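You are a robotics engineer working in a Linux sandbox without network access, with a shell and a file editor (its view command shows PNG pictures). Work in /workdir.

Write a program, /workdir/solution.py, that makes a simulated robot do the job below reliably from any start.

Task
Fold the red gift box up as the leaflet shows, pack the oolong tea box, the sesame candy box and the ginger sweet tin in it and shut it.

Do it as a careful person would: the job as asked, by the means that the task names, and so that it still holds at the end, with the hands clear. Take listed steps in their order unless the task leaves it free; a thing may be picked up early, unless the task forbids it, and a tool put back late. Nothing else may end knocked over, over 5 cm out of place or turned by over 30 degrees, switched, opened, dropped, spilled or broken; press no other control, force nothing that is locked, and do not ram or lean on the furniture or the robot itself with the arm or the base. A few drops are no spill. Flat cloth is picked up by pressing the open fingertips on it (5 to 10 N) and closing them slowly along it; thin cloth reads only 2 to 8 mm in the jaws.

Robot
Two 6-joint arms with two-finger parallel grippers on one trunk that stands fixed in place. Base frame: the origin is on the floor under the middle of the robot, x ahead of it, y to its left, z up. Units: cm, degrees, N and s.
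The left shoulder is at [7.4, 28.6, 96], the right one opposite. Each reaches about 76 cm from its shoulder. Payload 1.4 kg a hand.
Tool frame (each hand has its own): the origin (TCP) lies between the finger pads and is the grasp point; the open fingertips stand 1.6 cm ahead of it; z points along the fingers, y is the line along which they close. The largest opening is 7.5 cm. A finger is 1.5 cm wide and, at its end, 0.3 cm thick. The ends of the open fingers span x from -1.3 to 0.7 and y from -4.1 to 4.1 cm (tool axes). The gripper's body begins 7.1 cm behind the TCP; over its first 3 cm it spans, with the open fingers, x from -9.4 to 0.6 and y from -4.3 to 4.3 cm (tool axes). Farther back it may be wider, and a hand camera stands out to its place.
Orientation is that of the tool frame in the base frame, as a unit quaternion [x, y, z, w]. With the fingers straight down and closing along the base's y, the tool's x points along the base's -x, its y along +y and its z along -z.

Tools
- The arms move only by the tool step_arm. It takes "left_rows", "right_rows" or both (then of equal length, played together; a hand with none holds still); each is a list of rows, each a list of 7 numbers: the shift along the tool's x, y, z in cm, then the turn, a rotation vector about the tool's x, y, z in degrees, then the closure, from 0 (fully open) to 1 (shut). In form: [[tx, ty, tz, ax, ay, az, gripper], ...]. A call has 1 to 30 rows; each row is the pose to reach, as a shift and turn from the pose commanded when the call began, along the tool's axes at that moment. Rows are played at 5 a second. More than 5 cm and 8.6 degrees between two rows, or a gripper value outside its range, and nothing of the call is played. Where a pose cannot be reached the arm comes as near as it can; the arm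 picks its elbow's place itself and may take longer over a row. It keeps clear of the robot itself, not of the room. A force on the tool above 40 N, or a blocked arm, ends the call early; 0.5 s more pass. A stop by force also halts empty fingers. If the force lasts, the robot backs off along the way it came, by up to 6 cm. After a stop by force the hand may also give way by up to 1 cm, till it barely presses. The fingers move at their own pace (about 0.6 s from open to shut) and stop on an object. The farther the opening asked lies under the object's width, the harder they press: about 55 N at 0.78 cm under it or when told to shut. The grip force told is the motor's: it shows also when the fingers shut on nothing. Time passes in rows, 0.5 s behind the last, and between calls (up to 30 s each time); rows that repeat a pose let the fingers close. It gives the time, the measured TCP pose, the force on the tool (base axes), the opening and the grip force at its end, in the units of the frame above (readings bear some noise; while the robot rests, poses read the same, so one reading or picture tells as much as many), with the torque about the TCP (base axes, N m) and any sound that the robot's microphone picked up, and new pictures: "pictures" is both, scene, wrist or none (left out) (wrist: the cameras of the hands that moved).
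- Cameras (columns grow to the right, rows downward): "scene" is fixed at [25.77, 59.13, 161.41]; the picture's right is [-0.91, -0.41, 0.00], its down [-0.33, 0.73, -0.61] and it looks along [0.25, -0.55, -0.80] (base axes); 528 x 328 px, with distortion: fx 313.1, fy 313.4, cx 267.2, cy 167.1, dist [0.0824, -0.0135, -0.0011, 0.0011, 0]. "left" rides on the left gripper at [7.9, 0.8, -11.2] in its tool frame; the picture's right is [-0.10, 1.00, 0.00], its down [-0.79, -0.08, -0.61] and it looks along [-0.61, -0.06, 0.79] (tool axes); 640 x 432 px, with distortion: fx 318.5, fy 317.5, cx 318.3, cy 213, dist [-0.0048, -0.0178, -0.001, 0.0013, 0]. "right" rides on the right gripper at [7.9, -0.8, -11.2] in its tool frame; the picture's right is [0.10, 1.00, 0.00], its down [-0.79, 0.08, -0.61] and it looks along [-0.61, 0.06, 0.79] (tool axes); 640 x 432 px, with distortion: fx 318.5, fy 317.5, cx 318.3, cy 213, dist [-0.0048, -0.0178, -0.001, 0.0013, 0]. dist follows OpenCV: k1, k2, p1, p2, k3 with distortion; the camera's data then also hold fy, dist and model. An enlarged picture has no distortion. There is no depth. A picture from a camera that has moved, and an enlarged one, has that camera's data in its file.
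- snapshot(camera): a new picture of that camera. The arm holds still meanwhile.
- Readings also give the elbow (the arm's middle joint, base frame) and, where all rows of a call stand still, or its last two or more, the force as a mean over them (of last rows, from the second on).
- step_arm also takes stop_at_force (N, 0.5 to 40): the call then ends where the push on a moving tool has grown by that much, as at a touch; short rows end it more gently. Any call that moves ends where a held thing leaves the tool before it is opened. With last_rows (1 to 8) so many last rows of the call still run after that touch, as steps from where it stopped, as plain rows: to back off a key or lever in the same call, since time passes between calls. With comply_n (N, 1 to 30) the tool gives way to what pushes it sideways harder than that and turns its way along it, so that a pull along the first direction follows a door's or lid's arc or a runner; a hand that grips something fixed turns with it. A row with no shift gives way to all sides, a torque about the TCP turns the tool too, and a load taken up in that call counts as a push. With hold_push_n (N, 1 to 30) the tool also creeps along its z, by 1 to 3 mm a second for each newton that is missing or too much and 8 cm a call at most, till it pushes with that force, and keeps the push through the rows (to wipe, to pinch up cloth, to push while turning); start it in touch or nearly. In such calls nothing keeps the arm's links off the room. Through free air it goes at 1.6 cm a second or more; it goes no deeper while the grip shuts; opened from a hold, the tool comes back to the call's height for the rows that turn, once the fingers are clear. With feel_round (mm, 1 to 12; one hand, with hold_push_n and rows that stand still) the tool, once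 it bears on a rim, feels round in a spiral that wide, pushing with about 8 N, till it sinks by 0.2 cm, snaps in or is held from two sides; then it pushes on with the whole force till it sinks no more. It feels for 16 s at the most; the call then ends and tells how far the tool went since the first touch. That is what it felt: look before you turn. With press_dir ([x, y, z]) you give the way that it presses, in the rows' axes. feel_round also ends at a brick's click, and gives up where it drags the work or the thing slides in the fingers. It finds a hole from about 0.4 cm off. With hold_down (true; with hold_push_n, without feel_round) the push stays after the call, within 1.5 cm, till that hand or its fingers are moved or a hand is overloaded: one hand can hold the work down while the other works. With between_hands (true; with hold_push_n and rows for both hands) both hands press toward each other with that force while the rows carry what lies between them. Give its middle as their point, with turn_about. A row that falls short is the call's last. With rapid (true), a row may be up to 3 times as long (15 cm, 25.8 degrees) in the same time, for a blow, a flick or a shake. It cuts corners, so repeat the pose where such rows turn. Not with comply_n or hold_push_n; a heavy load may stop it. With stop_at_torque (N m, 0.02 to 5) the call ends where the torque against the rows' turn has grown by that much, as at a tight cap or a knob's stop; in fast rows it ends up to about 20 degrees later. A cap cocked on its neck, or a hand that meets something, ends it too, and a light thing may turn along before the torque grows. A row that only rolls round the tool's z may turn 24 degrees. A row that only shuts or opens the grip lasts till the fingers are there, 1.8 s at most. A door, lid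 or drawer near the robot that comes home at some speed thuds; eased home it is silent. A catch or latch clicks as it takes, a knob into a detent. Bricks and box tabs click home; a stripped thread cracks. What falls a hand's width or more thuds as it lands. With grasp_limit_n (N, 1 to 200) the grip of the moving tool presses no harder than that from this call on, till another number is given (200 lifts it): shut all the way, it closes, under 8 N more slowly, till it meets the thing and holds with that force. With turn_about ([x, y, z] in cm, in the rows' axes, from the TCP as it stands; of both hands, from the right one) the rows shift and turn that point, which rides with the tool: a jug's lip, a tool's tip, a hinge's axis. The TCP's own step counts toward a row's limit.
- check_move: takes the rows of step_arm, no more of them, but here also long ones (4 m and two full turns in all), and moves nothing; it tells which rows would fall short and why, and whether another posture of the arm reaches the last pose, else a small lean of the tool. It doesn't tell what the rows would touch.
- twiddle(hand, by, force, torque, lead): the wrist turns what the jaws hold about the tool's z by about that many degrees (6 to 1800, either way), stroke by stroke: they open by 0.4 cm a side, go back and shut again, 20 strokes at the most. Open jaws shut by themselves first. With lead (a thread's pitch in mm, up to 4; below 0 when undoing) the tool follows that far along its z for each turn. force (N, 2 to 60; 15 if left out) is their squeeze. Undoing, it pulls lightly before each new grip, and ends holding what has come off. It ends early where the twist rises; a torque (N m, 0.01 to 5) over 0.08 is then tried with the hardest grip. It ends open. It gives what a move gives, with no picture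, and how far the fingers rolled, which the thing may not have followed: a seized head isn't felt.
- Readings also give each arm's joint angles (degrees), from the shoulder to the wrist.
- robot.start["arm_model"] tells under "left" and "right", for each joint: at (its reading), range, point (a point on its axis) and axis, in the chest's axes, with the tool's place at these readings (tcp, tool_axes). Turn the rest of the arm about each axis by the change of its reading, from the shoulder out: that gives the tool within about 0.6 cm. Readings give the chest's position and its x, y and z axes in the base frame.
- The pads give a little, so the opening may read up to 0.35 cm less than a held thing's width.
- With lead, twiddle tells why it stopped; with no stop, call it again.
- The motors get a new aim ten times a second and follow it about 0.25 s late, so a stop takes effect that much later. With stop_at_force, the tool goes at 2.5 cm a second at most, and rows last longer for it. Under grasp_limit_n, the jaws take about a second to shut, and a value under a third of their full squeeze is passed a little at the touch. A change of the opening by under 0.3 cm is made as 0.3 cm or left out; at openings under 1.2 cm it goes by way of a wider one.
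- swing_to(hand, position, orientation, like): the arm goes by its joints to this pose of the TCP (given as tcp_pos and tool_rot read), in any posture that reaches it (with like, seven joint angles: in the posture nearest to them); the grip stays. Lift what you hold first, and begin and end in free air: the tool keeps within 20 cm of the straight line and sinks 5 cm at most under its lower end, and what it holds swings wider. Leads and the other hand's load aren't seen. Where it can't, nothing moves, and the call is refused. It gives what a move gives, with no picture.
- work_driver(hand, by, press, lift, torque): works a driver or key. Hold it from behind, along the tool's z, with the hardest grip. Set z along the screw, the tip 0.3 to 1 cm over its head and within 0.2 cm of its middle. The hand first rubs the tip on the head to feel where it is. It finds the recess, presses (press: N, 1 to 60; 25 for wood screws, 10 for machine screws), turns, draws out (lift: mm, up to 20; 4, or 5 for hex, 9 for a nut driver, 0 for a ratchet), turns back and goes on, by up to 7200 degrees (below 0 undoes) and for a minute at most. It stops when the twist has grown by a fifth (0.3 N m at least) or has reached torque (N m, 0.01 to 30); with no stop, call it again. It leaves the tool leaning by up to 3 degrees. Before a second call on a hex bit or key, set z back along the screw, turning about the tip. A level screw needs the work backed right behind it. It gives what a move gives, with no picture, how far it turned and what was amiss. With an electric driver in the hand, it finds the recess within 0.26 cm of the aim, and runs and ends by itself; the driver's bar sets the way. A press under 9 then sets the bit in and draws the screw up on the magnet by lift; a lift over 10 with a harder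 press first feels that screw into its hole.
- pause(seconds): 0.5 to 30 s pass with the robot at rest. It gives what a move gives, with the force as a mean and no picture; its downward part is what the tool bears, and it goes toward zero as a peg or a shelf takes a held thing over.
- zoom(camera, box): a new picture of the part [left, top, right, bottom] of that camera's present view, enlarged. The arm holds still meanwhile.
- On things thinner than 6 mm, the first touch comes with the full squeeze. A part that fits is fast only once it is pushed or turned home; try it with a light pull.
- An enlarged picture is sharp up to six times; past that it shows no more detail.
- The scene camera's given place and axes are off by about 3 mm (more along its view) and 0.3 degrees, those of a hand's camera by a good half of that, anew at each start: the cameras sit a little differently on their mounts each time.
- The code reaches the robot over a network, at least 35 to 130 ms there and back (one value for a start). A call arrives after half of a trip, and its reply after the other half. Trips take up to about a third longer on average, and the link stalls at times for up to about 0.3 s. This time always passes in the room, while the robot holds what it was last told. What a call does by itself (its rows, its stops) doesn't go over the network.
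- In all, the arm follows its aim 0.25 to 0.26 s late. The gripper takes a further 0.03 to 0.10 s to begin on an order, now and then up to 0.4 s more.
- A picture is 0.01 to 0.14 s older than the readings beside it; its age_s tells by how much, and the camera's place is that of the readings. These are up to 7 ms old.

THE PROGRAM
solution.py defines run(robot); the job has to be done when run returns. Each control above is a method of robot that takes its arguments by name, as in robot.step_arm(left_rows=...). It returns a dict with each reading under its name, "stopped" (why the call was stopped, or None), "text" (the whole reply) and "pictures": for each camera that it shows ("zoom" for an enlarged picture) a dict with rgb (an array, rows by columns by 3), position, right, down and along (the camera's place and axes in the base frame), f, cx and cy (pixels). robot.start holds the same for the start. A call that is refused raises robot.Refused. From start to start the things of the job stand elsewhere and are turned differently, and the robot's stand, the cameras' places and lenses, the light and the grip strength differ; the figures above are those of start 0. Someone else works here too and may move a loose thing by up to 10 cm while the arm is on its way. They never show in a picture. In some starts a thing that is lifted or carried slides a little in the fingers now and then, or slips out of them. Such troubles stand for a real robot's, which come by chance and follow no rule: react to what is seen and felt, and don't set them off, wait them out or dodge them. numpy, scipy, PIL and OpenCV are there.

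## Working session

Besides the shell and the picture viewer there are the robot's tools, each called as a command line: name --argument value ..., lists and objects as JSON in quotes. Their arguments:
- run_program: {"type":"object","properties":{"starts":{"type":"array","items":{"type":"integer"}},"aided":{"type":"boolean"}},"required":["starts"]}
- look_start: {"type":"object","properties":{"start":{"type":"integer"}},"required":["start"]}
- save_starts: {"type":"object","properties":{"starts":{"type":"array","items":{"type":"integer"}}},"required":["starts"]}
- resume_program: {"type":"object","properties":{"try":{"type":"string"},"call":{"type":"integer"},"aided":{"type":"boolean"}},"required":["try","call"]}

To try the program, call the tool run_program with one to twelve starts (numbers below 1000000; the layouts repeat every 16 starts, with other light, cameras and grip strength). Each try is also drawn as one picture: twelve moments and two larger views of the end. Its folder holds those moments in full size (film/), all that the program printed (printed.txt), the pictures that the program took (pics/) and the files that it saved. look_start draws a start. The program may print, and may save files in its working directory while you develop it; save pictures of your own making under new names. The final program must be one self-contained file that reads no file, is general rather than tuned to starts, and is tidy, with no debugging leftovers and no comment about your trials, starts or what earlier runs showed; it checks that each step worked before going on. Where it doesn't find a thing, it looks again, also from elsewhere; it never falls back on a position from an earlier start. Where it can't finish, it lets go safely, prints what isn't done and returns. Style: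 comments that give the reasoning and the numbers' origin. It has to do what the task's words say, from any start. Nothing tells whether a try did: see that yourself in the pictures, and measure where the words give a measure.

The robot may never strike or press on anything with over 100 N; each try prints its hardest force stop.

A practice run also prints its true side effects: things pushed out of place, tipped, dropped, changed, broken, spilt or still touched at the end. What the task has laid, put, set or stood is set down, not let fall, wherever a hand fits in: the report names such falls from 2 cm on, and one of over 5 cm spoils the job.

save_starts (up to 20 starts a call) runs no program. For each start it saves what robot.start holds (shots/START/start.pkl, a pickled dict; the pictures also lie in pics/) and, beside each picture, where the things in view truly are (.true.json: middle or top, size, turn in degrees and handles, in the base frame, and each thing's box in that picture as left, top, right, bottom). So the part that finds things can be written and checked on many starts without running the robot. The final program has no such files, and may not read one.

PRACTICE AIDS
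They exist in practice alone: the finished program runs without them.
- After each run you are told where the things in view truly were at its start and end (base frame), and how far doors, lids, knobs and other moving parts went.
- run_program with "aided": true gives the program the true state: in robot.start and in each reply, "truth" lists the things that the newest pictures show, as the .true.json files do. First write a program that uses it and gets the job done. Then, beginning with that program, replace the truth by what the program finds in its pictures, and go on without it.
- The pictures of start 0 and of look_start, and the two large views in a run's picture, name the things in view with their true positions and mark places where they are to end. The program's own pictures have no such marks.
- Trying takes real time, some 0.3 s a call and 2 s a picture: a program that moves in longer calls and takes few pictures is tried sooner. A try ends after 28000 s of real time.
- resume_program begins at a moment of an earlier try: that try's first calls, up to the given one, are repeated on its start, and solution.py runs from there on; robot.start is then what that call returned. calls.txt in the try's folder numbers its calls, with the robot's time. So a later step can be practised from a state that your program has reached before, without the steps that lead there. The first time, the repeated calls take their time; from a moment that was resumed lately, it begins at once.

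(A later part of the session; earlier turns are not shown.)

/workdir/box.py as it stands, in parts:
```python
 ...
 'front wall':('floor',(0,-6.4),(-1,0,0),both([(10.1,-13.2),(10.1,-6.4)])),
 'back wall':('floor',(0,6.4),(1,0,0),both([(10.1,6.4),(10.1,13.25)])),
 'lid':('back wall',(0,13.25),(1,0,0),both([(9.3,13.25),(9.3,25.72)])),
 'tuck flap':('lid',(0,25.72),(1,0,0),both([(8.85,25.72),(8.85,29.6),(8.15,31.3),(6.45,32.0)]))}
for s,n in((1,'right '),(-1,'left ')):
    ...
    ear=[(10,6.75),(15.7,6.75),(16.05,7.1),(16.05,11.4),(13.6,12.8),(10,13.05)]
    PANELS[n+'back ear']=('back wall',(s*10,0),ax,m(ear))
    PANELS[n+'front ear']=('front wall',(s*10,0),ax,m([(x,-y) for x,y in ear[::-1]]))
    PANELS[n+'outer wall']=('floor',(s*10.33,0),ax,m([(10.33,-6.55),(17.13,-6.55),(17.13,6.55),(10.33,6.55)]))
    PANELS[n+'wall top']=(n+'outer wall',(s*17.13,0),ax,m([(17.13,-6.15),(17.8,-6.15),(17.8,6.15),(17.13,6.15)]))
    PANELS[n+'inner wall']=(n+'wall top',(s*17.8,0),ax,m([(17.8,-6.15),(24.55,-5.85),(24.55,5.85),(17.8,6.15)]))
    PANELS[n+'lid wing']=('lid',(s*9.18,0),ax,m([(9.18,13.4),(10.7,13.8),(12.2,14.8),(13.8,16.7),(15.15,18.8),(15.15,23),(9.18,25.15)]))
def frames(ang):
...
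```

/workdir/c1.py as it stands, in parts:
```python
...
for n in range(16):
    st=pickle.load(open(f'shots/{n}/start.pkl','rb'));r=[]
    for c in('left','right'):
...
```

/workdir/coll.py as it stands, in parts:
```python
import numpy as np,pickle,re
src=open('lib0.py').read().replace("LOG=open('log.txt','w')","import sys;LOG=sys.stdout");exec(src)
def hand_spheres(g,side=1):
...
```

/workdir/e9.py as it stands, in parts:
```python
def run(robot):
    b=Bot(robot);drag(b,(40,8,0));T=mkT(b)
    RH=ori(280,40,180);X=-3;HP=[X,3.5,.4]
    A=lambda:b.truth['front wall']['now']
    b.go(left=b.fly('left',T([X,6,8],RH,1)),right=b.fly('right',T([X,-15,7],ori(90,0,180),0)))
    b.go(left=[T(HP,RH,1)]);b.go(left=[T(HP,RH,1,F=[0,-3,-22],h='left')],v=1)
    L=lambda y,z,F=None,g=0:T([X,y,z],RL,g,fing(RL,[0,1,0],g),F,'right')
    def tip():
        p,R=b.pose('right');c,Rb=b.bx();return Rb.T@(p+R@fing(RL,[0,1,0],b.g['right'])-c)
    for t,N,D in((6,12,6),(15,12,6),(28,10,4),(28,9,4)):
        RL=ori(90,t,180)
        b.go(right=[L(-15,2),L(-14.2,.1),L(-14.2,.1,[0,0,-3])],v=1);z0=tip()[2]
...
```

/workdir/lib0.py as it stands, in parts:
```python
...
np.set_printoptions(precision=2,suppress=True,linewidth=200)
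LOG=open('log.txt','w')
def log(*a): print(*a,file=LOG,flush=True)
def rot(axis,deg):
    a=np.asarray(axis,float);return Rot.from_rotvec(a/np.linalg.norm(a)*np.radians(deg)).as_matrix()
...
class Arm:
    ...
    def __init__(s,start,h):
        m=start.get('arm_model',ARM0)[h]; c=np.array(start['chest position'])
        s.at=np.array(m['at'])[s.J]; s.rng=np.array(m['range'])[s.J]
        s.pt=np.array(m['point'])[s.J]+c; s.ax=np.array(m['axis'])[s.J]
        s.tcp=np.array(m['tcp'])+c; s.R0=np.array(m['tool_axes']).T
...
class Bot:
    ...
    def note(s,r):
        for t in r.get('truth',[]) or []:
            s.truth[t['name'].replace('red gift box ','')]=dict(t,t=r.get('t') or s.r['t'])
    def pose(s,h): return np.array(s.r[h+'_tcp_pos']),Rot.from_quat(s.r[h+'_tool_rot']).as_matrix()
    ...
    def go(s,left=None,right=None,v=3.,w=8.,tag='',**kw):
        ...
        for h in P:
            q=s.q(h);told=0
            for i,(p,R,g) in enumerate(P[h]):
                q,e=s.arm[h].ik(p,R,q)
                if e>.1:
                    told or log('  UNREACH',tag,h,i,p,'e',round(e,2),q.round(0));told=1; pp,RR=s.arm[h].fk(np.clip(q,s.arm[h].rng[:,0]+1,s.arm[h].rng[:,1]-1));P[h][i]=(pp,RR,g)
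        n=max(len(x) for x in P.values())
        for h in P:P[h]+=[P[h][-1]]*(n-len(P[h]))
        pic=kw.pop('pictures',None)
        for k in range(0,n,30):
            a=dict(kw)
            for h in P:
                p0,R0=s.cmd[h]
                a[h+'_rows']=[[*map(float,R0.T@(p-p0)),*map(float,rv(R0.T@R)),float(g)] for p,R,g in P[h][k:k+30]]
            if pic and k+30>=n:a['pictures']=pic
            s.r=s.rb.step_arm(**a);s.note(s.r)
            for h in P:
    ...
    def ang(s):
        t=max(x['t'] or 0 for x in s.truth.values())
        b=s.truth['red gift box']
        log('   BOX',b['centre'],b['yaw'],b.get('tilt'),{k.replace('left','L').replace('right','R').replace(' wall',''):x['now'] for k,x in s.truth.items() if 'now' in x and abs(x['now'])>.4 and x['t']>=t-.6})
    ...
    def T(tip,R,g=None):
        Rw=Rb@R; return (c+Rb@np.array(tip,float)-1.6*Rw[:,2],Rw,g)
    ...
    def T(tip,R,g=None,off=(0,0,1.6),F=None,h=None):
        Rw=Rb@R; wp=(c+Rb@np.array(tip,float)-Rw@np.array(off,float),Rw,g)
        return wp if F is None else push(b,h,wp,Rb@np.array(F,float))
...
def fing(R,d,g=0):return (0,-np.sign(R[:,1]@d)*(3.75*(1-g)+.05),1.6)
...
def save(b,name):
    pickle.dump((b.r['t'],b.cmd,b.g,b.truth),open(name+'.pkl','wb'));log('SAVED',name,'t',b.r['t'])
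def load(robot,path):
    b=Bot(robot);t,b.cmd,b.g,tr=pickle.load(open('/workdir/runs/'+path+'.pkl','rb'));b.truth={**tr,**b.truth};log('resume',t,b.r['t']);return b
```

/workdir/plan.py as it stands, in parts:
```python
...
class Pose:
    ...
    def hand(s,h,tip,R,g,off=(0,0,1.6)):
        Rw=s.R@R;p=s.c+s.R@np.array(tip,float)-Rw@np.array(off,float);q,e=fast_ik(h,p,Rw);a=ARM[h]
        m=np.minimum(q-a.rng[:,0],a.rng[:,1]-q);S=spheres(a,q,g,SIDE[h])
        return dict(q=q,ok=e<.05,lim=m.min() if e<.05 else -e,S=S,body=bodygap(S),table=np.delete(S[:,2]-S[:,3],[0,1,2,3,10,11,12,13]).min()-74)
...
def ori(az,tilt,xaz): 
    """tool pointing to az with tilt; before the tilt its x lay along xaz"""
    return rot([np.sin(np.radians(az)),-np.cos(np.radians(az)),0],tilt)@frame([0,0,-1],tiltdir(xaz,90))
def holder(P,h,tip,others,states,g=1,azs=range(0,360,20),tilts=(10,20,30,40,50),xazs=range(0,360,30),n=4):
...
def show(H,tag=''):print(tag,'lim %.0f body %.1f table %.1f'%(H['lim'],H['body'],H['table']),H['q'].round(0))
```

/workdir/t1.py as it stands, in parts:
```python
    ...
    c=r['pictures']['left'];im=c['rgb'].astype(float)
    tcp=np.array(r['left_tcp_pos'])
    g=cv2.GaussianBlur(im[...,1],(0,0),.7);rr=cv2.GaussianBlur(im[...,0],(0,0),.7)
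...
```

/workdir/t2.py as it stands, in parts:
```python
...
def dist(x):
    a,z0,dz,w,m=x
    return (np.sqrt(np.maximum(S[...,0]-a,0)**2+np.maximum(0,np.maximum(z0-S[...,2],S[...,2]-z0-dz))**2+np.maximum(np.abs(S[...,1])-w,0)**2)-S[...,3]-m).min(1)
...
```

View /workdir/v.png

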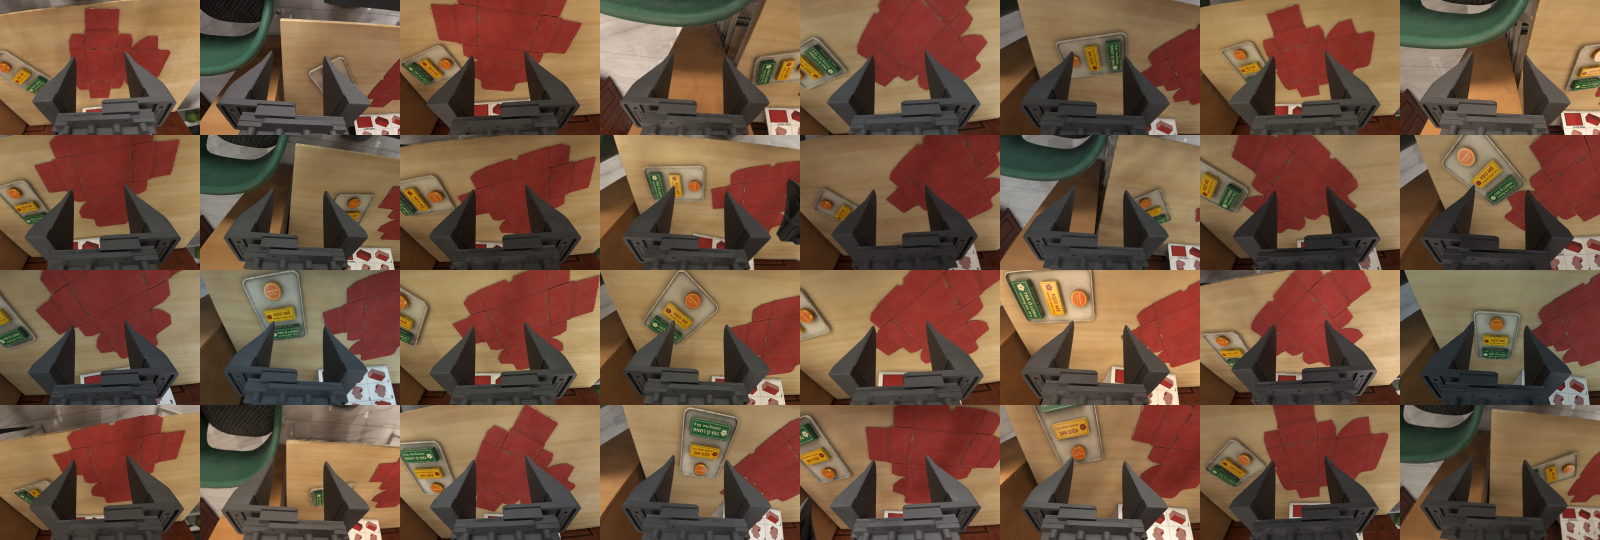

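```bash
cd /workdir; cat > vis.py <<'E'

# ---------------------------------------------------------------- the box
def both(P): return P+[(-x,y) for x,y in P[::-1] if x]
HALF=.15
PANELS={'floor':(None,None,None,both([(10.33,-6.4),(10.33,6.4)]),[]),
 'front wall':('floor',(0,-6.4),(-1,0,0),both([(10.1,-13.2),(10.1,-6.4)]),[[(1,-13.2),(10.1,-13.2)],[(-10.1,-13.2),(-1,-13.2)],[(-1,-13.2),(-.85,-12.65),(-.5,-12.3),(0,-12.17),(.5,-12.3),(.85,-12.65),(1,-13.2)]]),
 'back wall':('floor',(0,6.4),(1,0,0),both([(10.1,6.4),(10.1,13.25)]),[]),
 'lid':('back wall',(0,13.25),(1,0,0),both([(9.3,13.25),(9.3,25.72)]),[]),
 'tuck flap':('lid',(0,25.72),(1,0,0),both([(8.85,25.72),(8.85,29.6),(8.67,30.52),(8.15,31.3),(7.37,31.82),(6.45,32.0)]),None)}
for s,n in((1,'right '),(-1,'left ')):
    m=lambda P:[(s*x,y) for x,y in P][::s];ax=(0,-s,0)
    ear=[(10,6.75),(15.7,6.75),(16.05,7.1),(16.05,11.42),(13.6,12.78),(10,13.03)]
    PANELS[n+'back ear']=('back wall',(s*10,0),ax,m(ear),None)
    PANELS[n+'front ear']=('front wall',(s*10,0),ax,m([(x,-y) for x,y in ear[::-1]]),None)
    PANELS[n+'outer wall']=('floor',(s*10.33,0),ax,m([(10.33,-6.55),(17.13,-6.55),(17.13,6.55),(10.33,6.55)]),[m([(10.33,-6.55),(17.13,-6.55)]),m([(17.13,6.55),(10.33,6.55)])])
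    PANELS[n+'wall top']=(n+'outer wall',(s*17.13,0),ax,m([(17.13,-6.15),(17.8,-6.15),(17.8,6.15),(17.13,6.15)]),[])
    PANELS[n+'inner wall']=(n+'wall top',(s*17.8,0),ax,m([(17.8,-6.15),(24.55,-5.85),(24.55,5.85),(17.8,6.15)]),None)
    PANELS[n+'lid wing']=('lid',(s*9.18,0),ax,m([(9.18,13.4),(10.7,13.8),(12.2,14.8),(13.8,16.7),(15.15,18.8),(15.15,23),(9.18,25.15)]),None)
NAMES=list(PANELS);HINGES=NAMES[1:]
def frames(ang):
    F={'floor':(np.eye(3),np.array([0,0,HALF]))}
    for k in HINGES:
        par,pt,ax=PANELS[k][:3];R0,t0=F[par];R=rot(ax,ang.get(k,0));p=np.array([*pt,0.]);F[k]=(R0@R,t0+R0@(p-R@p))
    return F
def outline_samples(step=.45):
    """points on the panels' borders: panel, place and outward normal in the flat blank, cut edge or crease"""
    out=[]
    for i,(k,(par,pt,ax,poly,cuts)) in enumerate(PANELS.items()):
        if cuts is None:
            j=next(j for j in range(len(poly)) if all(abs(np.cross([*np.subtract(poly[j-d],pt),0],ax)[2])<.01 for d in(0,1)))
            cuts=[poly[j:]+poly[:j]]
        cut=[(a,b) for c in cuts for a,b in zip(c,c[1:])]
        folds=[(a,b) for a,b in zip(poly,poly[1:]+poly[:1]) if (a,b) not in cut and np.hypot(*np.subtract(a,b))>3 and not(k=='front wall' and a[1]==b[1]<-13)]
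        for segs,is_cut in((cut,1),(folds,0)):
            for a,b in segs:
                d=np.subtract(b,a);L=np.hypot(*d);n=max(1,int(L/step/(2-is_cut)))
                out+=[(i,*(a+d*(t+.5)/n),d[1]/L,-d[0]/L,is_cut) for t in range(n)]
    return np.array(out)
SAMPLES=outline_samples();S_PANEL=SAMPLES[:,0].astype(int);S_CUT=SAMPLES[:,5]>0
def carried(k):return [k]+[x for c in HINGES if PANELS[c][0]==k for x in carried(c)]
MOVES={k:np.isin(S_PANEL,[NAMES.index(c) for c in carried(k)]) for k in HINGES}
POLY={k:np.array(v[3]) for k,v in PANELS.items()}
def ray_hits(F,eye,P):
    """for rays from eye through the points P: the ray parameter at which each panel is met, else inf"""
    out=np.full((len(NAMES),len(P)),np.inf)
    for i,k in enumerate(NAMES):
        R,t=F[k];e=(eye-t)@R;d=(P-eye)@R;s=-e[2]/np.where(np.abs(d[:,2])<1e-9,1e-9,d[:,2]);q=e[:2]+s[:,None]*d[:,:2]
        V=POLY[k];E=np.roll(V,-1,0)-V;N=np.c_[-E[:,1],E[:,0]]
        out[i]=np.where((q@N.T>=(V*N).sum(1)).all(1)&(s>0),s,np.inf)
    return out
def project(c,P):
    d=P-c['position'];z=np.maximum(d@c['along'],.5);x=d@c['right']/z;y=d@c['down']/z
    if c.get('dist') is not None:
        k1,k2,p1,p2,k3=c['dist'];r2=np.minimum(x*x+y*y,2.5);k=1+r2*(k1+r2*(k2+r2*k3))
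        x,y=x*k+2*p1*x*y+p2*(r2+2*x*x),y*k+p1*(r2+2*y*y)+2*p2*x*y
    return np.stack([c['f']*x+c['cx'],(c.get('fy') or c['f'])*y+c['cy']],-1)
def sample(img,u):
    return cv2.remap(img,np.float32(u[...,0]),np.float32(u[...,1]),cv2.INTER_LINEAR,borderValue=0)
class View:
    """A picture, its colour classes and the error of its camera's place (shift, turn about the pivot)."""
    def __init__(s,pic,pivot=None,err=None,sigma=(1.,3.),grey=None):
        s.pic=pic;s.pivot=np.array(pic['position'] if pivot is None else pivot,float)
        s.err=np.zeros(6) if err is None else np.array(err,float);s.err0=s.err.copy();s.sigma=np.repeat(sigma,3)
        f=cv2.GaussianBlur(pic['rgb'].astype(np.float32),(0,0),.6)+4
        if grey is None:grey=np.median(f[395:425,230:400].reshape(-1,3),0)
        s.grey=grey;f*=np.float32(np.mean(grey)/np.array(grey));r,g,b=cv2.split(f)
        s.a=np.log(r/g);s.b=np.log(g/b);s.r=r
        s.red=((s.a>.62)&(s.b<.2+.3*(s.a-.62)+.15)).astype(np.float32)
        s.pale=((s.a<.5)&(s.b>.16)&(g>38)).astype(np.float32)
        s.level=g-.42*r
    def cam(s):
        R=Rot.from_rotvec(np.radians(s.err[3:])).as_matrix();c=dict(s.pic)
        for k in('right','down','along'):c[k]=R@np.array(c[k])
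        c['position']=s.pivot+s.err[:3]+R@(np.array(c['position'])-s.pivot);return c
class Box:
    def __init__(s,pose,ang=None):s.pose=np.array(pose,float);s.ang={k:0. for k in HINGES};s.ang.update(ang or {});s.z=74.
    def copy(s):return Box(s.pose,s.ang)
    @property
    def R(s):return rot([0,0,1],s.pose[2])
    @property
    def c(s):return np.array([*s.pose[:2],s.z])
    def frames(s):
        R,c=s.R,s.c;return {k:(R@A,c+R@t) for k,(A,t) in frames(s.ang).items()}
def border(F,cam):
    """world points and outward normals of the border samples, on the face that the camera sees"""
    A=np.array([F[k][0] for k in NAMES])[S_PANEL];t=np.array([F[k][1] for k in NAMES])[S_PANEL]
    M=t+np.einsum('nij,nj->ni',A[:,:,:2],SAMPLES[:,1:3]);N=np.einsum('nij,nj->ni',A[:,:,:2],SAMPLES[:,3:5])
    up=A[:,:,2]*np.sign(((cam['position']-M)*A[:,:,2]).sum(1))[:,None]
    away=((cam['position']-M)*N).sum(1)<0
    return M+HALF*up,N,up
def visible(F,cam,shape):
    P,N,up=border(F,cam);eye=cam['position'];ray=eye-P;dist=np.linalg.norm(ray,axis=1);ray/=dist[:,None]
    u=project(cam,P);t=project(cam,P+.05*np.cross(up,N))-u;t/=np.linalg.norm(t,axis=1)[:,None]+1e-9
    n=np.c_[t[:,1],-t[:,0]];n*=np.sign(((project(cam,P+.05*N)-u)*n).sum(1))[:,None]
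    ok=((P-eye)@cam['along']>4)&(u>4).all(1)&(u<np.array(shape[1::-1])-5).all(1)&((ray*up).sum(1)>.13)
    i=np.flatnonzero(ok);px=dist[i]/cam['f'];n3=n[i,:1]*cam['right']+n[i,1:]*cam['down']
    inner=ray_hits(F,eye,P[i]-2.5*px[:,None]*n3);inner[S_PANEL[i],np.arange(len(i))]=np.inf
    side=2*HALF*np.abs((up[i]*n3).sum(1))*((ray[i]*N[i]).sum(1)>0)
    outer=ray_hits(F,eye,P[i]+(side+.1+2*px)[:,None]*n3).min(0)
    free=np.isinf(outer)
    ok[i]=(inner.min(0)>1)&(free|S_CUT[i]&(side>1.5*px)&(outer>1))
    return np.flatnonzero(ok),P,u,n
def find_edges(v,u,n,reach):
    """along each normal, the nearest place where red card gives way to wood or to the pale cut edge"""
    s=np.arange(-reach-3,reach+3.01,.5);U=u[:,None]+n[:,None]*s[None,:,None]
    L,red,pale=(sample(x,U) for x in(v.level,v.red,v.pale))
    D=(L[:,7:-5]-L[:,5:-7])*((red[:,:-12]>.5)&(np.maximum(np.maximum(pale[:,12:],pale[:,10:-2]),pale[:,8:-4])>.5))
    s=s[6:-6];k=(np.minimum(D,25)*.9+D*.1).__mul__(1-.5*np.abs(s)/reach).argmax(1);j=np.arange(len(k))
    near=np.abs(s[None]-s[k][:,None])<=1.01;w=np.maximum(D,0)**2*near
    return (w*s).sum(1)/(w.sum(1)+1e-9),D[j,k]>5
def refine(box,views,free=(),pose_sigma=None,reaches=(24,16,10,6,4,3,3),ang_sigma=15.):
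    """Gauss-Newton fit of camera errors, box pose and free hinges to the edges found"""
    free=list(free);x0=np.r_[box.pose,[box.ang[k] for k in free]];nb=3+len(free)
    sig=np.r_[pose_sigma or (1e-3,)*3,np.broadcast_to(ang_sigma,len(free)),np.concatenate([v.sigma for v in views])]
    for reach in reaches:
        F=box.frames();J=[];r=[];info=[]
        for m,v in enumerate(views):
            cam=v.cam();i,P,u,n=visible(F,cam,v.red.shape)
            if not len(i):info.append((i,i,i,i));continue
            e,good=find_edges(v,u[i],n[i],reach);info.append((i,u[i],good,e));i=i[good];P=P[i]
            d=P-cam['position'];z=d@cam['along'];n3=n[i,:1]*cam['right']+n[i,1:]*cam['down']
            g=cam['f']/z[:,None]*(n3-((n3*d).sum(1)/z)[:,None]*cam['along']);rad=np.pi/180
            A=np.zeros((len(i),len(sig)));A[:,:2]=g[:,:2];A[:,2]=np.cross(P-box.c,g)[:,2]*rad
            for j,k in enumerate(free):
                par,pt,ax=PANELS[k][:3];R,t=F[par];A[:,3+j]=np.cross(P-t-R@[*pt,0],g)@(R@ax)*MOVES[k][i]*rad
            A[:,nb+6*m:nb+6*m+3]=-g;A[:,nb+6*m+3:nb+6*m+6]=-np.cross(P-v.pivot-v.err[:3],g)*rad
            w=np.where(S_CUT[i],1,.5)/np.hypot(1.5,.15*cam['f']/z);J.append(A*w[:,None]);r.append(e[good]*w)
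        if not J:break
        J=np.vstack(J);r=np.concatenate(r)
        dev=np.r_[np.r_[box.pose,[box.ang[k] for k in free]]-x0,np.concatenate([v.err-v.err0 for v in views])];dx=np.zeros(len(sig))
        for scale in(reach/4,reach/7,reach/10):
            w=1/(1+((r-J@dx)/max(scale,.4))**2);H=J.T@(J*w[:,None])+np.diag(sig**-2.)
            dx=np.linalg.solve(H,J.T@(w*r)-dev/sig**2)
        box.pose+=dx[:3]
        for j,k in enumerate(free):box.ang[k]+=dx[3+j]
        for m,v in enumerate(views):v.err+=dx[nb+6*m:nb+6*m+6];v.info=info[m]
    sd=np.sqrt(np.diag(np.linalg.inv(H))) if len(J) else sig
    for m,v in enumerate(views):v.sd=sd[nb+6*m:nb+6*m+6];v.info=info[m];v.hits=int((info[m][2]&(np.abs(info[m][3])<1.5)).sum()) if len(info[m][0]) else 0
    return dict(zip(free,sd[3:nb]))
def overlay(box,v):
    im=v.pic['rgb'].copy();i,u,good,e=v.info
    for q,g,x in zip(u,good,e):cv2.circle(im,tuple(np.round(q).astype(int)),1,(0,255,255) if g and abs(x)<1.5 else (0,0,255),-1)
    return im
E
cat > t3.py <<'E'
import sys,json,time
exec(open('lib0.py').read().replace("LOG=open('log.txt','w')","import sys;LOG=sys.stdout"));exec(open('vis.py').read())
from PIL import Image
ims=[]
for n in range(16):
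    st=pickle.load(open(f'shots/{n}/start.pkl','rb'));T=[t for t in json.load(open(f'shots/{n}/pics/000_scene.true.json'))['things'] if t['name']=='red gift box'][0]
    b=Box([*T['centre'][:2],T['yaw']]);v=View(st['pictures']['left'],st['left_tcp_pos']);t=time.time()
    refine(b,[v],reaches=(40,30,24,16,10,6,4,3,3));print(n,v.hits,len(v.info[0]),v.err,v.sd,round(time.time()-t,2));ims.append(overlay(b,v))
Image.fromarray(np.vstack([np.hstack(ims[i:i+2]) for i in(0,2)])).save('v.png')
E
python3 t3.py
```

```text
0 321 397 [ 0.19  0.65 -0.02  4.07  0.37  1.86] [0.07 0.08 0.11 0.15 0.16 0.07] 0.05
1 249 319 [ 0.01  0.23 -0.19 -0.76  0.51  1.14] [0.06 0.16 0.05 0.23 0.13 0.09] 0.04
2 225 300 [ 0.52  1.2  -0.23  2.31  3.62 -1.52] [0.13 0.14 0.07 0.2  0.25 0.16] 0.04
3 336 399 [-0.1   0.23 -0.04 -0.87  1.36  0.35] [0.07 0.09 0.08 0.15 0.13 0.07] 0.05
4 262 328 [ 0.39  0.42 -0.24  0.84 -0.13 -0.59] [0.06 0.16 0.05 0.23 0.12 0.1 ] 0.04
5 262 395 [ 0.34  0.26 -0.19  1.14 -0.24  1.29] [0.06 0.14 0.09 0.2  0.16 0.12] 0.05
6 195 270 [-0.09 -0.16  0.2  -1.22 -0.12 -0.49] [0.15 0.17 0.12 0.23 0.23 0.17] 0.04
7 263 345 [-0.11 -0.2   0.03  0.46 -0.73  0.41] [0.09 0.13 0.07 0.2  0.18 0.12] 0.05
8 235 272 [ 0.2   0.63 -0.05  1.28  2.06  0.27] [0.08 0.14 0.05 0.23 0.19 0.1 ] 0.04
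9 295 363 [-0.06  0.01  0.01 -0.88 -0.54  1.96] [0.06 0.13 0.07 0.2  0.12 0.11] 0.04
10 244 313 [ 0.33  0.46 -0.47  1.88  1.45 -3.44] [0.1  0.14 0.09 0.2  0.2  0.15] 0.04
11 253 350 [-0.26 -0.45  0.12 -0.44 -2.58 -1.53] [0.08 0.12 0.09 0.19 0.17 0.12] 0.04
12 257 395 [ 0.14 -0.3  -0.14 -0.05 -1.67 -1.66] [0.06 0.15 0.07 0.21 0.12 0.12] 0.05
13 255 393 [ 0.23  0.93 -0.03  1.57  3.76 -1.48] [0.09 0.07 0.13 0.14 0.22 0.09] 0.04
14 236 328 [ 0.01 -0.16 -0.06  0.09  0.24  1.98] [0.07 0.11 0.11 0.18 0.21 0.1 ] 0.04
15 310 362 [ 0.01 -0.31 -0.07 -0.05 -2.56  0.13] [0.06 0.08 0.07 0.13 0.13 0.07] 0.04
```

View /workdir/v.png

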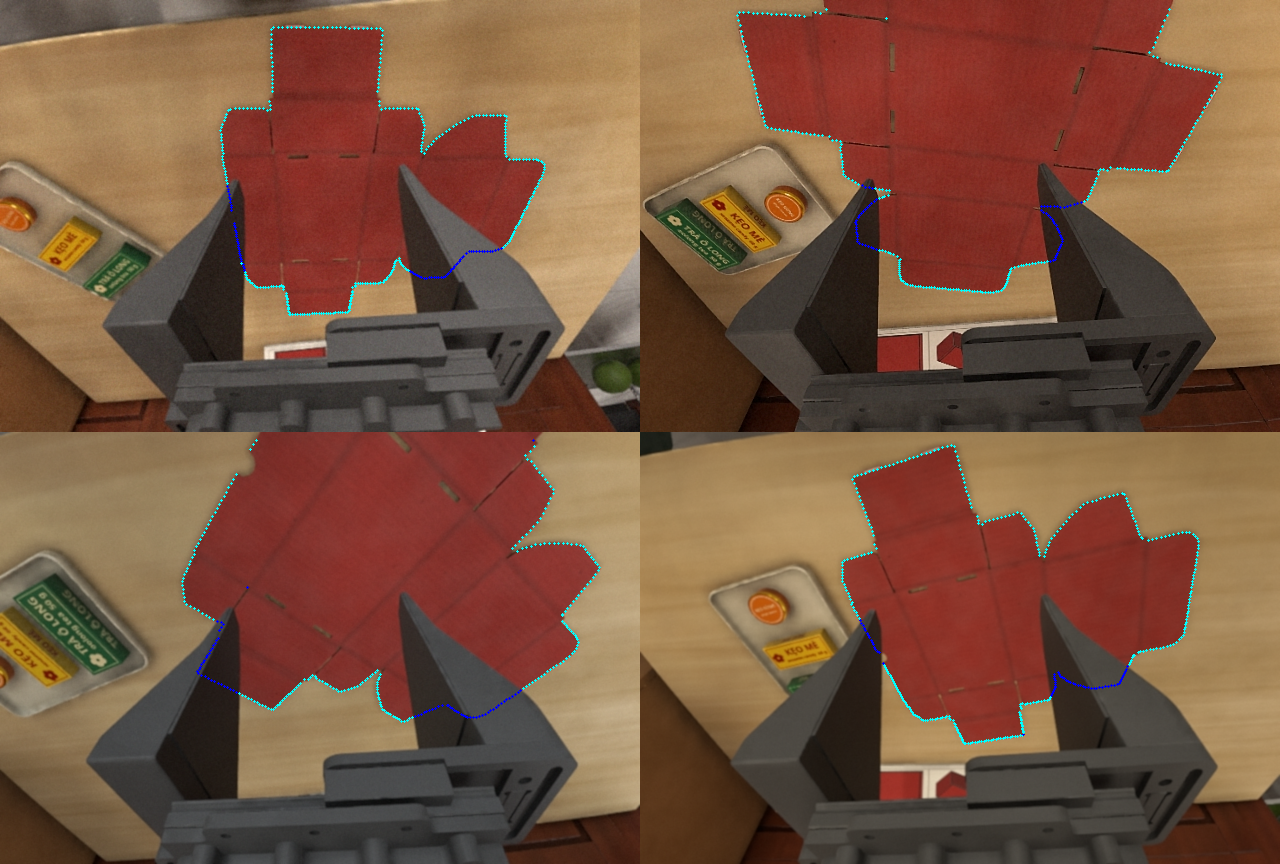

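```bash
cd /workdir; cat p1.py | head -30; cat > t4.py <<'E'
import sys,json,time
exec(open('lib0.py').read().replace("LOG=open('log.txt','w')","import sys;LOG=sys.stdout"));exec(open('vis.py').read())
from PIL import Image
acc=0;wt=0
X,Y=np.meshgrid(np.arange(0,26,.025),np.arange(-8,8,.025))
for n in range(16):
    st=pickle.load(open(f'shots/{n}/start.pkl','rb'));T=[t for t in json.load(open(f'shots/{n}/pics/000_scene.true.json'))['things'] if t['name']=='red gift box'][0]
    b=Box([*T['centre'][:2],T['yaw']]);v=View(st['pictures']['left'],st['left_tcp_pos'])
    refine(b,[v],reaches=(40,30,24,16,10,6,4,3,3))
    for s in(1,-1):
        P=np.stack([s*X,Y,X*0+.3],-1)@b.R.T+b.c;u=project(v.cam(),P);im=sample(v.pic['rgb'].astype(np.float32),u)
        w=cv2.erode(cv2.dilate(sample(np.maximum(v.red,v.pale),u),np.ones((25,25))),np.ones((35,35)))/np.linalg.norm(P-v.cam()['position'],axis=2)**4
        acc=acc+im*w[...,None];wt=wt+w
im=(acc/(wt[...,None]+1e-20)).astype(np.uint8)
a=im[...,1].astype(float)
for y in(-3.2,3.2):
    r=a[int((y+8)/.025)-10:int((y+8)/.025)+10,340:440].mean(0);k=np.flatnonzero(r>(r.max()+r.min())/2);print('x',(k[[0,-1]]+340)*.025)
x=int(k.mean()+340);c=a[:,x-3:x+4].mean(1);m=c>(np.median(c)+c[400:500].max())/2;print('y',np.flatnonzero(np.diff(m))*.025-8)
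Image.fromarray(im).save('v.png')
E
python3 t4.py
```

```text
from plan import *
P=Pose(48.7,10.7,4)
for xa in(0,180):
    W=[]
    for y,z,t in((-14.5,0,4),(-11,5,20),(-3.5,3,10)):
        R=ori(90,t,xa);W.append(P.hand('right',[-7,y,z],R,0,fing(R,[0,1,0])));show(W[-1],xa)
    if W[0]['ok']:holder(P,'left',[-7,2,.3],W[:2],[{'front wall':a} for a in(60,90,110)],azs=range(230,340,20),tilts=(20,30,40,50,60))
x [9.47 9.88]
x [9.45 9.88]
y [-4.57 -2.2   2.08  4.48]
```

View /workdir/v.png

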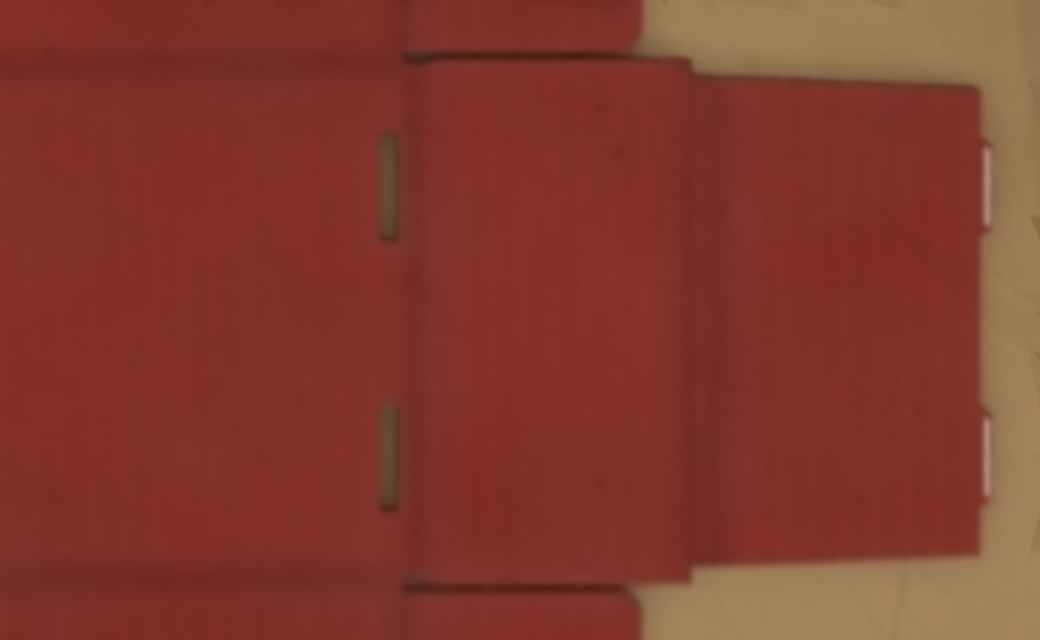

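```bash
cd /workdir; python3 - <<'E'
s=open('vis.py').read()
s=s.replace("(24.55,5.85),(17.8,6.15)]),None)","(24.55,5.85),(17.8,6.15)]),[m([(17.8,-6.15),(24.55,-5.85),(24.55,-4.7)]),m([(24.55,-2),(24.55,2)]),m([(24.55,4.7),(24.55,5.85),(17.8,6.15)])])")
s=s.replace("for a,b in zip(poly,poly[1:]+poly[:1]) if (a,b) not in cut and np.hypot(*np.subtract(a,b))>3 and not(k=='front wall' and a[1]==b[1]<-13)]\n        for segs,is_cut in((cut,1),(folds,0)):",
"for a,b in zip(poly,poly[1:]+poly[:1]) if (a,b) not in cut and np.hypot(*np.subtract(a,b))>3 and not(a[1]==b[1]<-13 or abs(a[0]+b[0])>49)]\n        slots=[(a,b) for c in SLOTS for a,b in zip(c,c[1:]+c[:1])] if k=='floor' else []\n        for segs,is_cut in((cut,1),(folds,0),(slots,2)):")
s=s.replace("n=max(1,int(L/step/(2-is_cut)))","n=max(1,int(L/step/(1 if is_cut else 2)))")
s=s.replace("NAMES=list(PANELS)","SLOTS=[[(x-.25,y-1.32),(x-.25,y+1.32),(x+.25,y+1.32),(x+.25,y-1.32)] for x in(-9.67,9.67) for y in(-3.33,3.33)]\nNAMES=list(PANELS)")
s=s.replace("free=np.isinf(outer)","free=np.isinf(outer)|(SAMPLES[i,5]==2)&(outer>1)")
open('vis.py','w').write(s)
E
python3 t3.py | head -3
cat > p2.py <<'E'
from plan import *
def edge(a,lb=14,tb=4,inset=0):
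    F=frames({'back wall':a,'lid':lb,'tuck flap':tb});R,t=F['tuck flap'];return R@[0,32-inset,0]+t,R
for cx,cy in((46,10),(46,16),(52,10)):
    P=Pose(cx,cy,0);print('==',cx,cy)
    W=[];S=[]
    for a,t in((0,8),(20,40),(45,45),(70,20),(90,0),(110,10),(133,30)):
        e,R=edge(a,14*min(1,a/15),4*min(1,a/15),1.5 if a else 0);Rr=ori(270,t,180);H=P.hand('left',e+[-5,0,0],Rr,0,fing(Rr,[0,-1,0]));show(H,(a,t,e.round(1)));W.append(H);S.append({'front wall':80,'back wall':a,'lid':14,'tuck flap':4})
    for X in(-14,-17,-20):
        print(X);holder(P,'right',[X,2,.3],W[2:],S[2:],azs=range(0,121,30),tilts=(10,25,40,55),xazs=range(90,360,30),n=2)
E
python3 p2.py
```

```text
0 307 400 [ 0.2   0.67 -0.    4.03  0.38  1.87] [0.08 0.09 0.11 0.15 0.17 0.07] 0.05
1 267 337 [ 0.02  0.25 -0.16 -0.78  0.55  1.13] [0.06 0.11 0.06 0.19 0.13 0.08] 0.04
2 247 317 [ 0.47  1.25 -0.24  2.26  3.54 -1.57] [0.1  0.09 0.07 0.15 0.22 0.1 ] 0.04
== 46 10
(0, 8, array([ 0. , 32. ,  0.2])) lim 45 body 8.2 table 4.4 [-15.  45.  95.  43.  82. -15.]
(20, 40, array([ 0. , 26.9, 12.4])) lim 7 body 15.9 table 14.8 [-22.  43.  73.  81.  53. -28.]
(45, 45, array([ 0. , 19.8, 19.9])) lim -0 body 19.4 table 21.9 [-14.  35.  70.  88.  47. -20.]
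(70, 20, array([ 0. , 10.2, 23.8])) lim 5 body 21.9 table 25.4 [10. 29. 65. 83. 70. 11.]
(90, 0, array([ 0. ,  1.9, 23.6])) lim -8 body 26.1 table 23.5 [29. 51. 26. 88. 90. 29.]
(110, 10, array([ 0. , -5.9, 20.7])) lim -2 body 20.7 table 23.3 [34. 53. 31. 88. 82. 34.]
(133, 30, array([  0. , -12.9,  14.3])) lim 34 body 16.8 table 17.4 [35. 44. 64. 54. 66. 38.]
-14
0.3 az 90 tilt 40 xaz 330 gap 4.3 panel -0.7 left lid wing/26 table 2.8 body 0.4 [ 55.  41. 115. -11.  68. -88.]
0.3 az 60 tilt 25 xaz 330 gap 4.4 panel -0.5 left lid wing/26 table 3.7 body -0.7 [ 64.  44. 103.   8.  92. -86.]
-17
1.1 az 0 tilt 10 xaz 270 gap 2.9 panel 0.1 left back ear/13 table 4.4 body 0.7 [ 67.  65.  56.  55.  99. -23.]
1.0 az 0 tilt 25 xaz 240 gap 3.2 panel 0.0 left back ear/13 table 3.8 body 0.3 [ 69.  60.  68.  43. 113.   7.]
-20
1.4 az 90 tilt 40 xaz 270 gap 4.5 panel 0.8 left lid wing/26 table 3.4 body 0.4 [ 59.  39. 115. -10.  71. -24.]
1.3 az 30 tilt 10 xaz 270 gap 3.0 panel 2.4 left lid wing/26 table 4.4 body 0.3 [ 69.  57.  72.  44.  96. -21.]
== 46 16
(0, 8, array([ 0. , 32. ,  0.2])) lim 41 body 8.2 table 4.4 [-23.  49.  87.  47.  83. -23.]
(20, 40, array([ 0. , 26.9, 12.4])) lim -2 body 16.0 table 14.3 [-29.  52.  58.  88.  56. -36.]
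(45, 45, array([ 0. , 19.8, 19.9])) lim -7 body 20.9 table 21.0 [-22.  43.  56.  88.  49. -30.]
(70, 20, array([ 0. , 10.2, 23.8])) lim 2 body 21.9 table 25.5 [ 2. 28. 66. 86. 70.  2.]
(90, 0, array([ 0. ,  1.9, 23.6])) lim -2 body 22.6 table 24.8 [22. 37. 52. 88. 90. 22.]
(110, 10, array([ 0. , -5.9, 20.7])) lim 6 body 19.9 table 24.6 [27. 40. 54. 82. 81. 28.]
(133, 30, array([  0. , -12.9,  14.3])) lim 36 body 16.8 table 17.4 [28. 37. 76. 52. 64. 32.]
-14
0.3 az 90 tilt 40 xaz 330 gap 4.3 panel -0.7 left lid wing/26 table 2.8 body 0.4 [ 60.  49. 100.  -5.  71. -84.]
0.3 az 60 tilt 25 xaz 330 gap 4.4 panel -0.5 left lid wing/26 table 3.7 body -0.7 [ 67.  54.  84.  17.  93. -84.]
-17
1.0 az 0 tilt 25 xaz 240 gap 3.5 panel 0.0 left back ear/13 table 3.8 body 0.3 [ 72.  85.  17.  70. 114.  10.]
1.0 az 60 tilt 10 xaz 300 gap 5.4 panel 0.0 left lid wing/26 table 4.4 body 0.5 [ 69.  69.  46.  54.  91. -52.]
-20
1.4 az 90 tilt 40 xaz 270 gap 4.4 panel 0.8 left lid wing/26 table 3.4 body 0.4 [ 63.  47.  99.  -3.  73. -21.]
1.3 az 30 tilt 10 xaz 270 gap 3.4 panel 2.4 left lid wing/26 table 4.4 body 0.3 [ 71.  76.  34.  63.  97. -19.]
== 52 10
(0, 8, array([ 0. , 32. ,  0.2])) lim 35 body 13.6 table 4.3 [-13.  56.  72.  53.  82. -13.]
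(20, 40, array([ 0. , 26.9, 12.4])) lim -3 body 19.7 table 14.3 [-19.  60.  42.  88.  53. -24.]
(45, 45, array([ 0. , 19.8, 19.9])) lim -8 body 25.3 table 21.5 [-12.  56.  33.  88.  46. -17.]
(70, 20, array([ 0. , 10.2, 23.8])) lim -9 body 25.4 table 23.1 [ 9. 55. 17. 88. 70. 10.]
(90, 0, array([ 0. ,  1.9, 23.6])) lim -6 body 22.5 table 22.2 [26. 62.  8. 88. 90. 26.]
(110, 10, array([ 0. , -5.9, 20.7])) lim -4 body 21.1 table 21.7 [30. 66.  8. 88. 81. 31.]
(133, 30, array([  0. , -12.9,  14.3])) lim 9 body 19.9 table 17.4 [31. 71. 14. 79. 65. 35.]
-14
0.9 az 0 tilt 55 xaz 120 gap 6.9 panel 0.1 left back ear/2 table 1.5 body -0.1 [ 64.  51. 103.  -7. 138. 110.]
0.8 az 60 tilt 55 xaz 330 gap 7.1 panel 0.3 left lid wing/26 table 1.3 body -0.2 [ 56.  51. 122. -48.  87. -92.]
-17
2.3 az 60 tilt 40 xaz 300 gap 5.1 panel 1.3 left lid wing/26 table 2.8 body 1.5 [ 60.  44. 111. -15.  90. -60.]
2.1 az 60 tilt 55 xaz 270 gap 8.2 panel 1.9 left lid wing/26 table 1.1 body 1.6 [ 57.  45. 122. -42.  88. -32.]
-20
2.4 az 60 tilt 25 xaz 270 gap 2.8 panel 2.8 left lid wing/26 table 3.9 body 1.4 [ 61.  48.  92.  16.  90. -29.]
2.1 az 30 tilt 25 xaz 270 gap 2.7 panel 3.7 left back ear/13 table 3.8 body 1.1 [ 66.  52.  85.  23. 104. -27.]
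```

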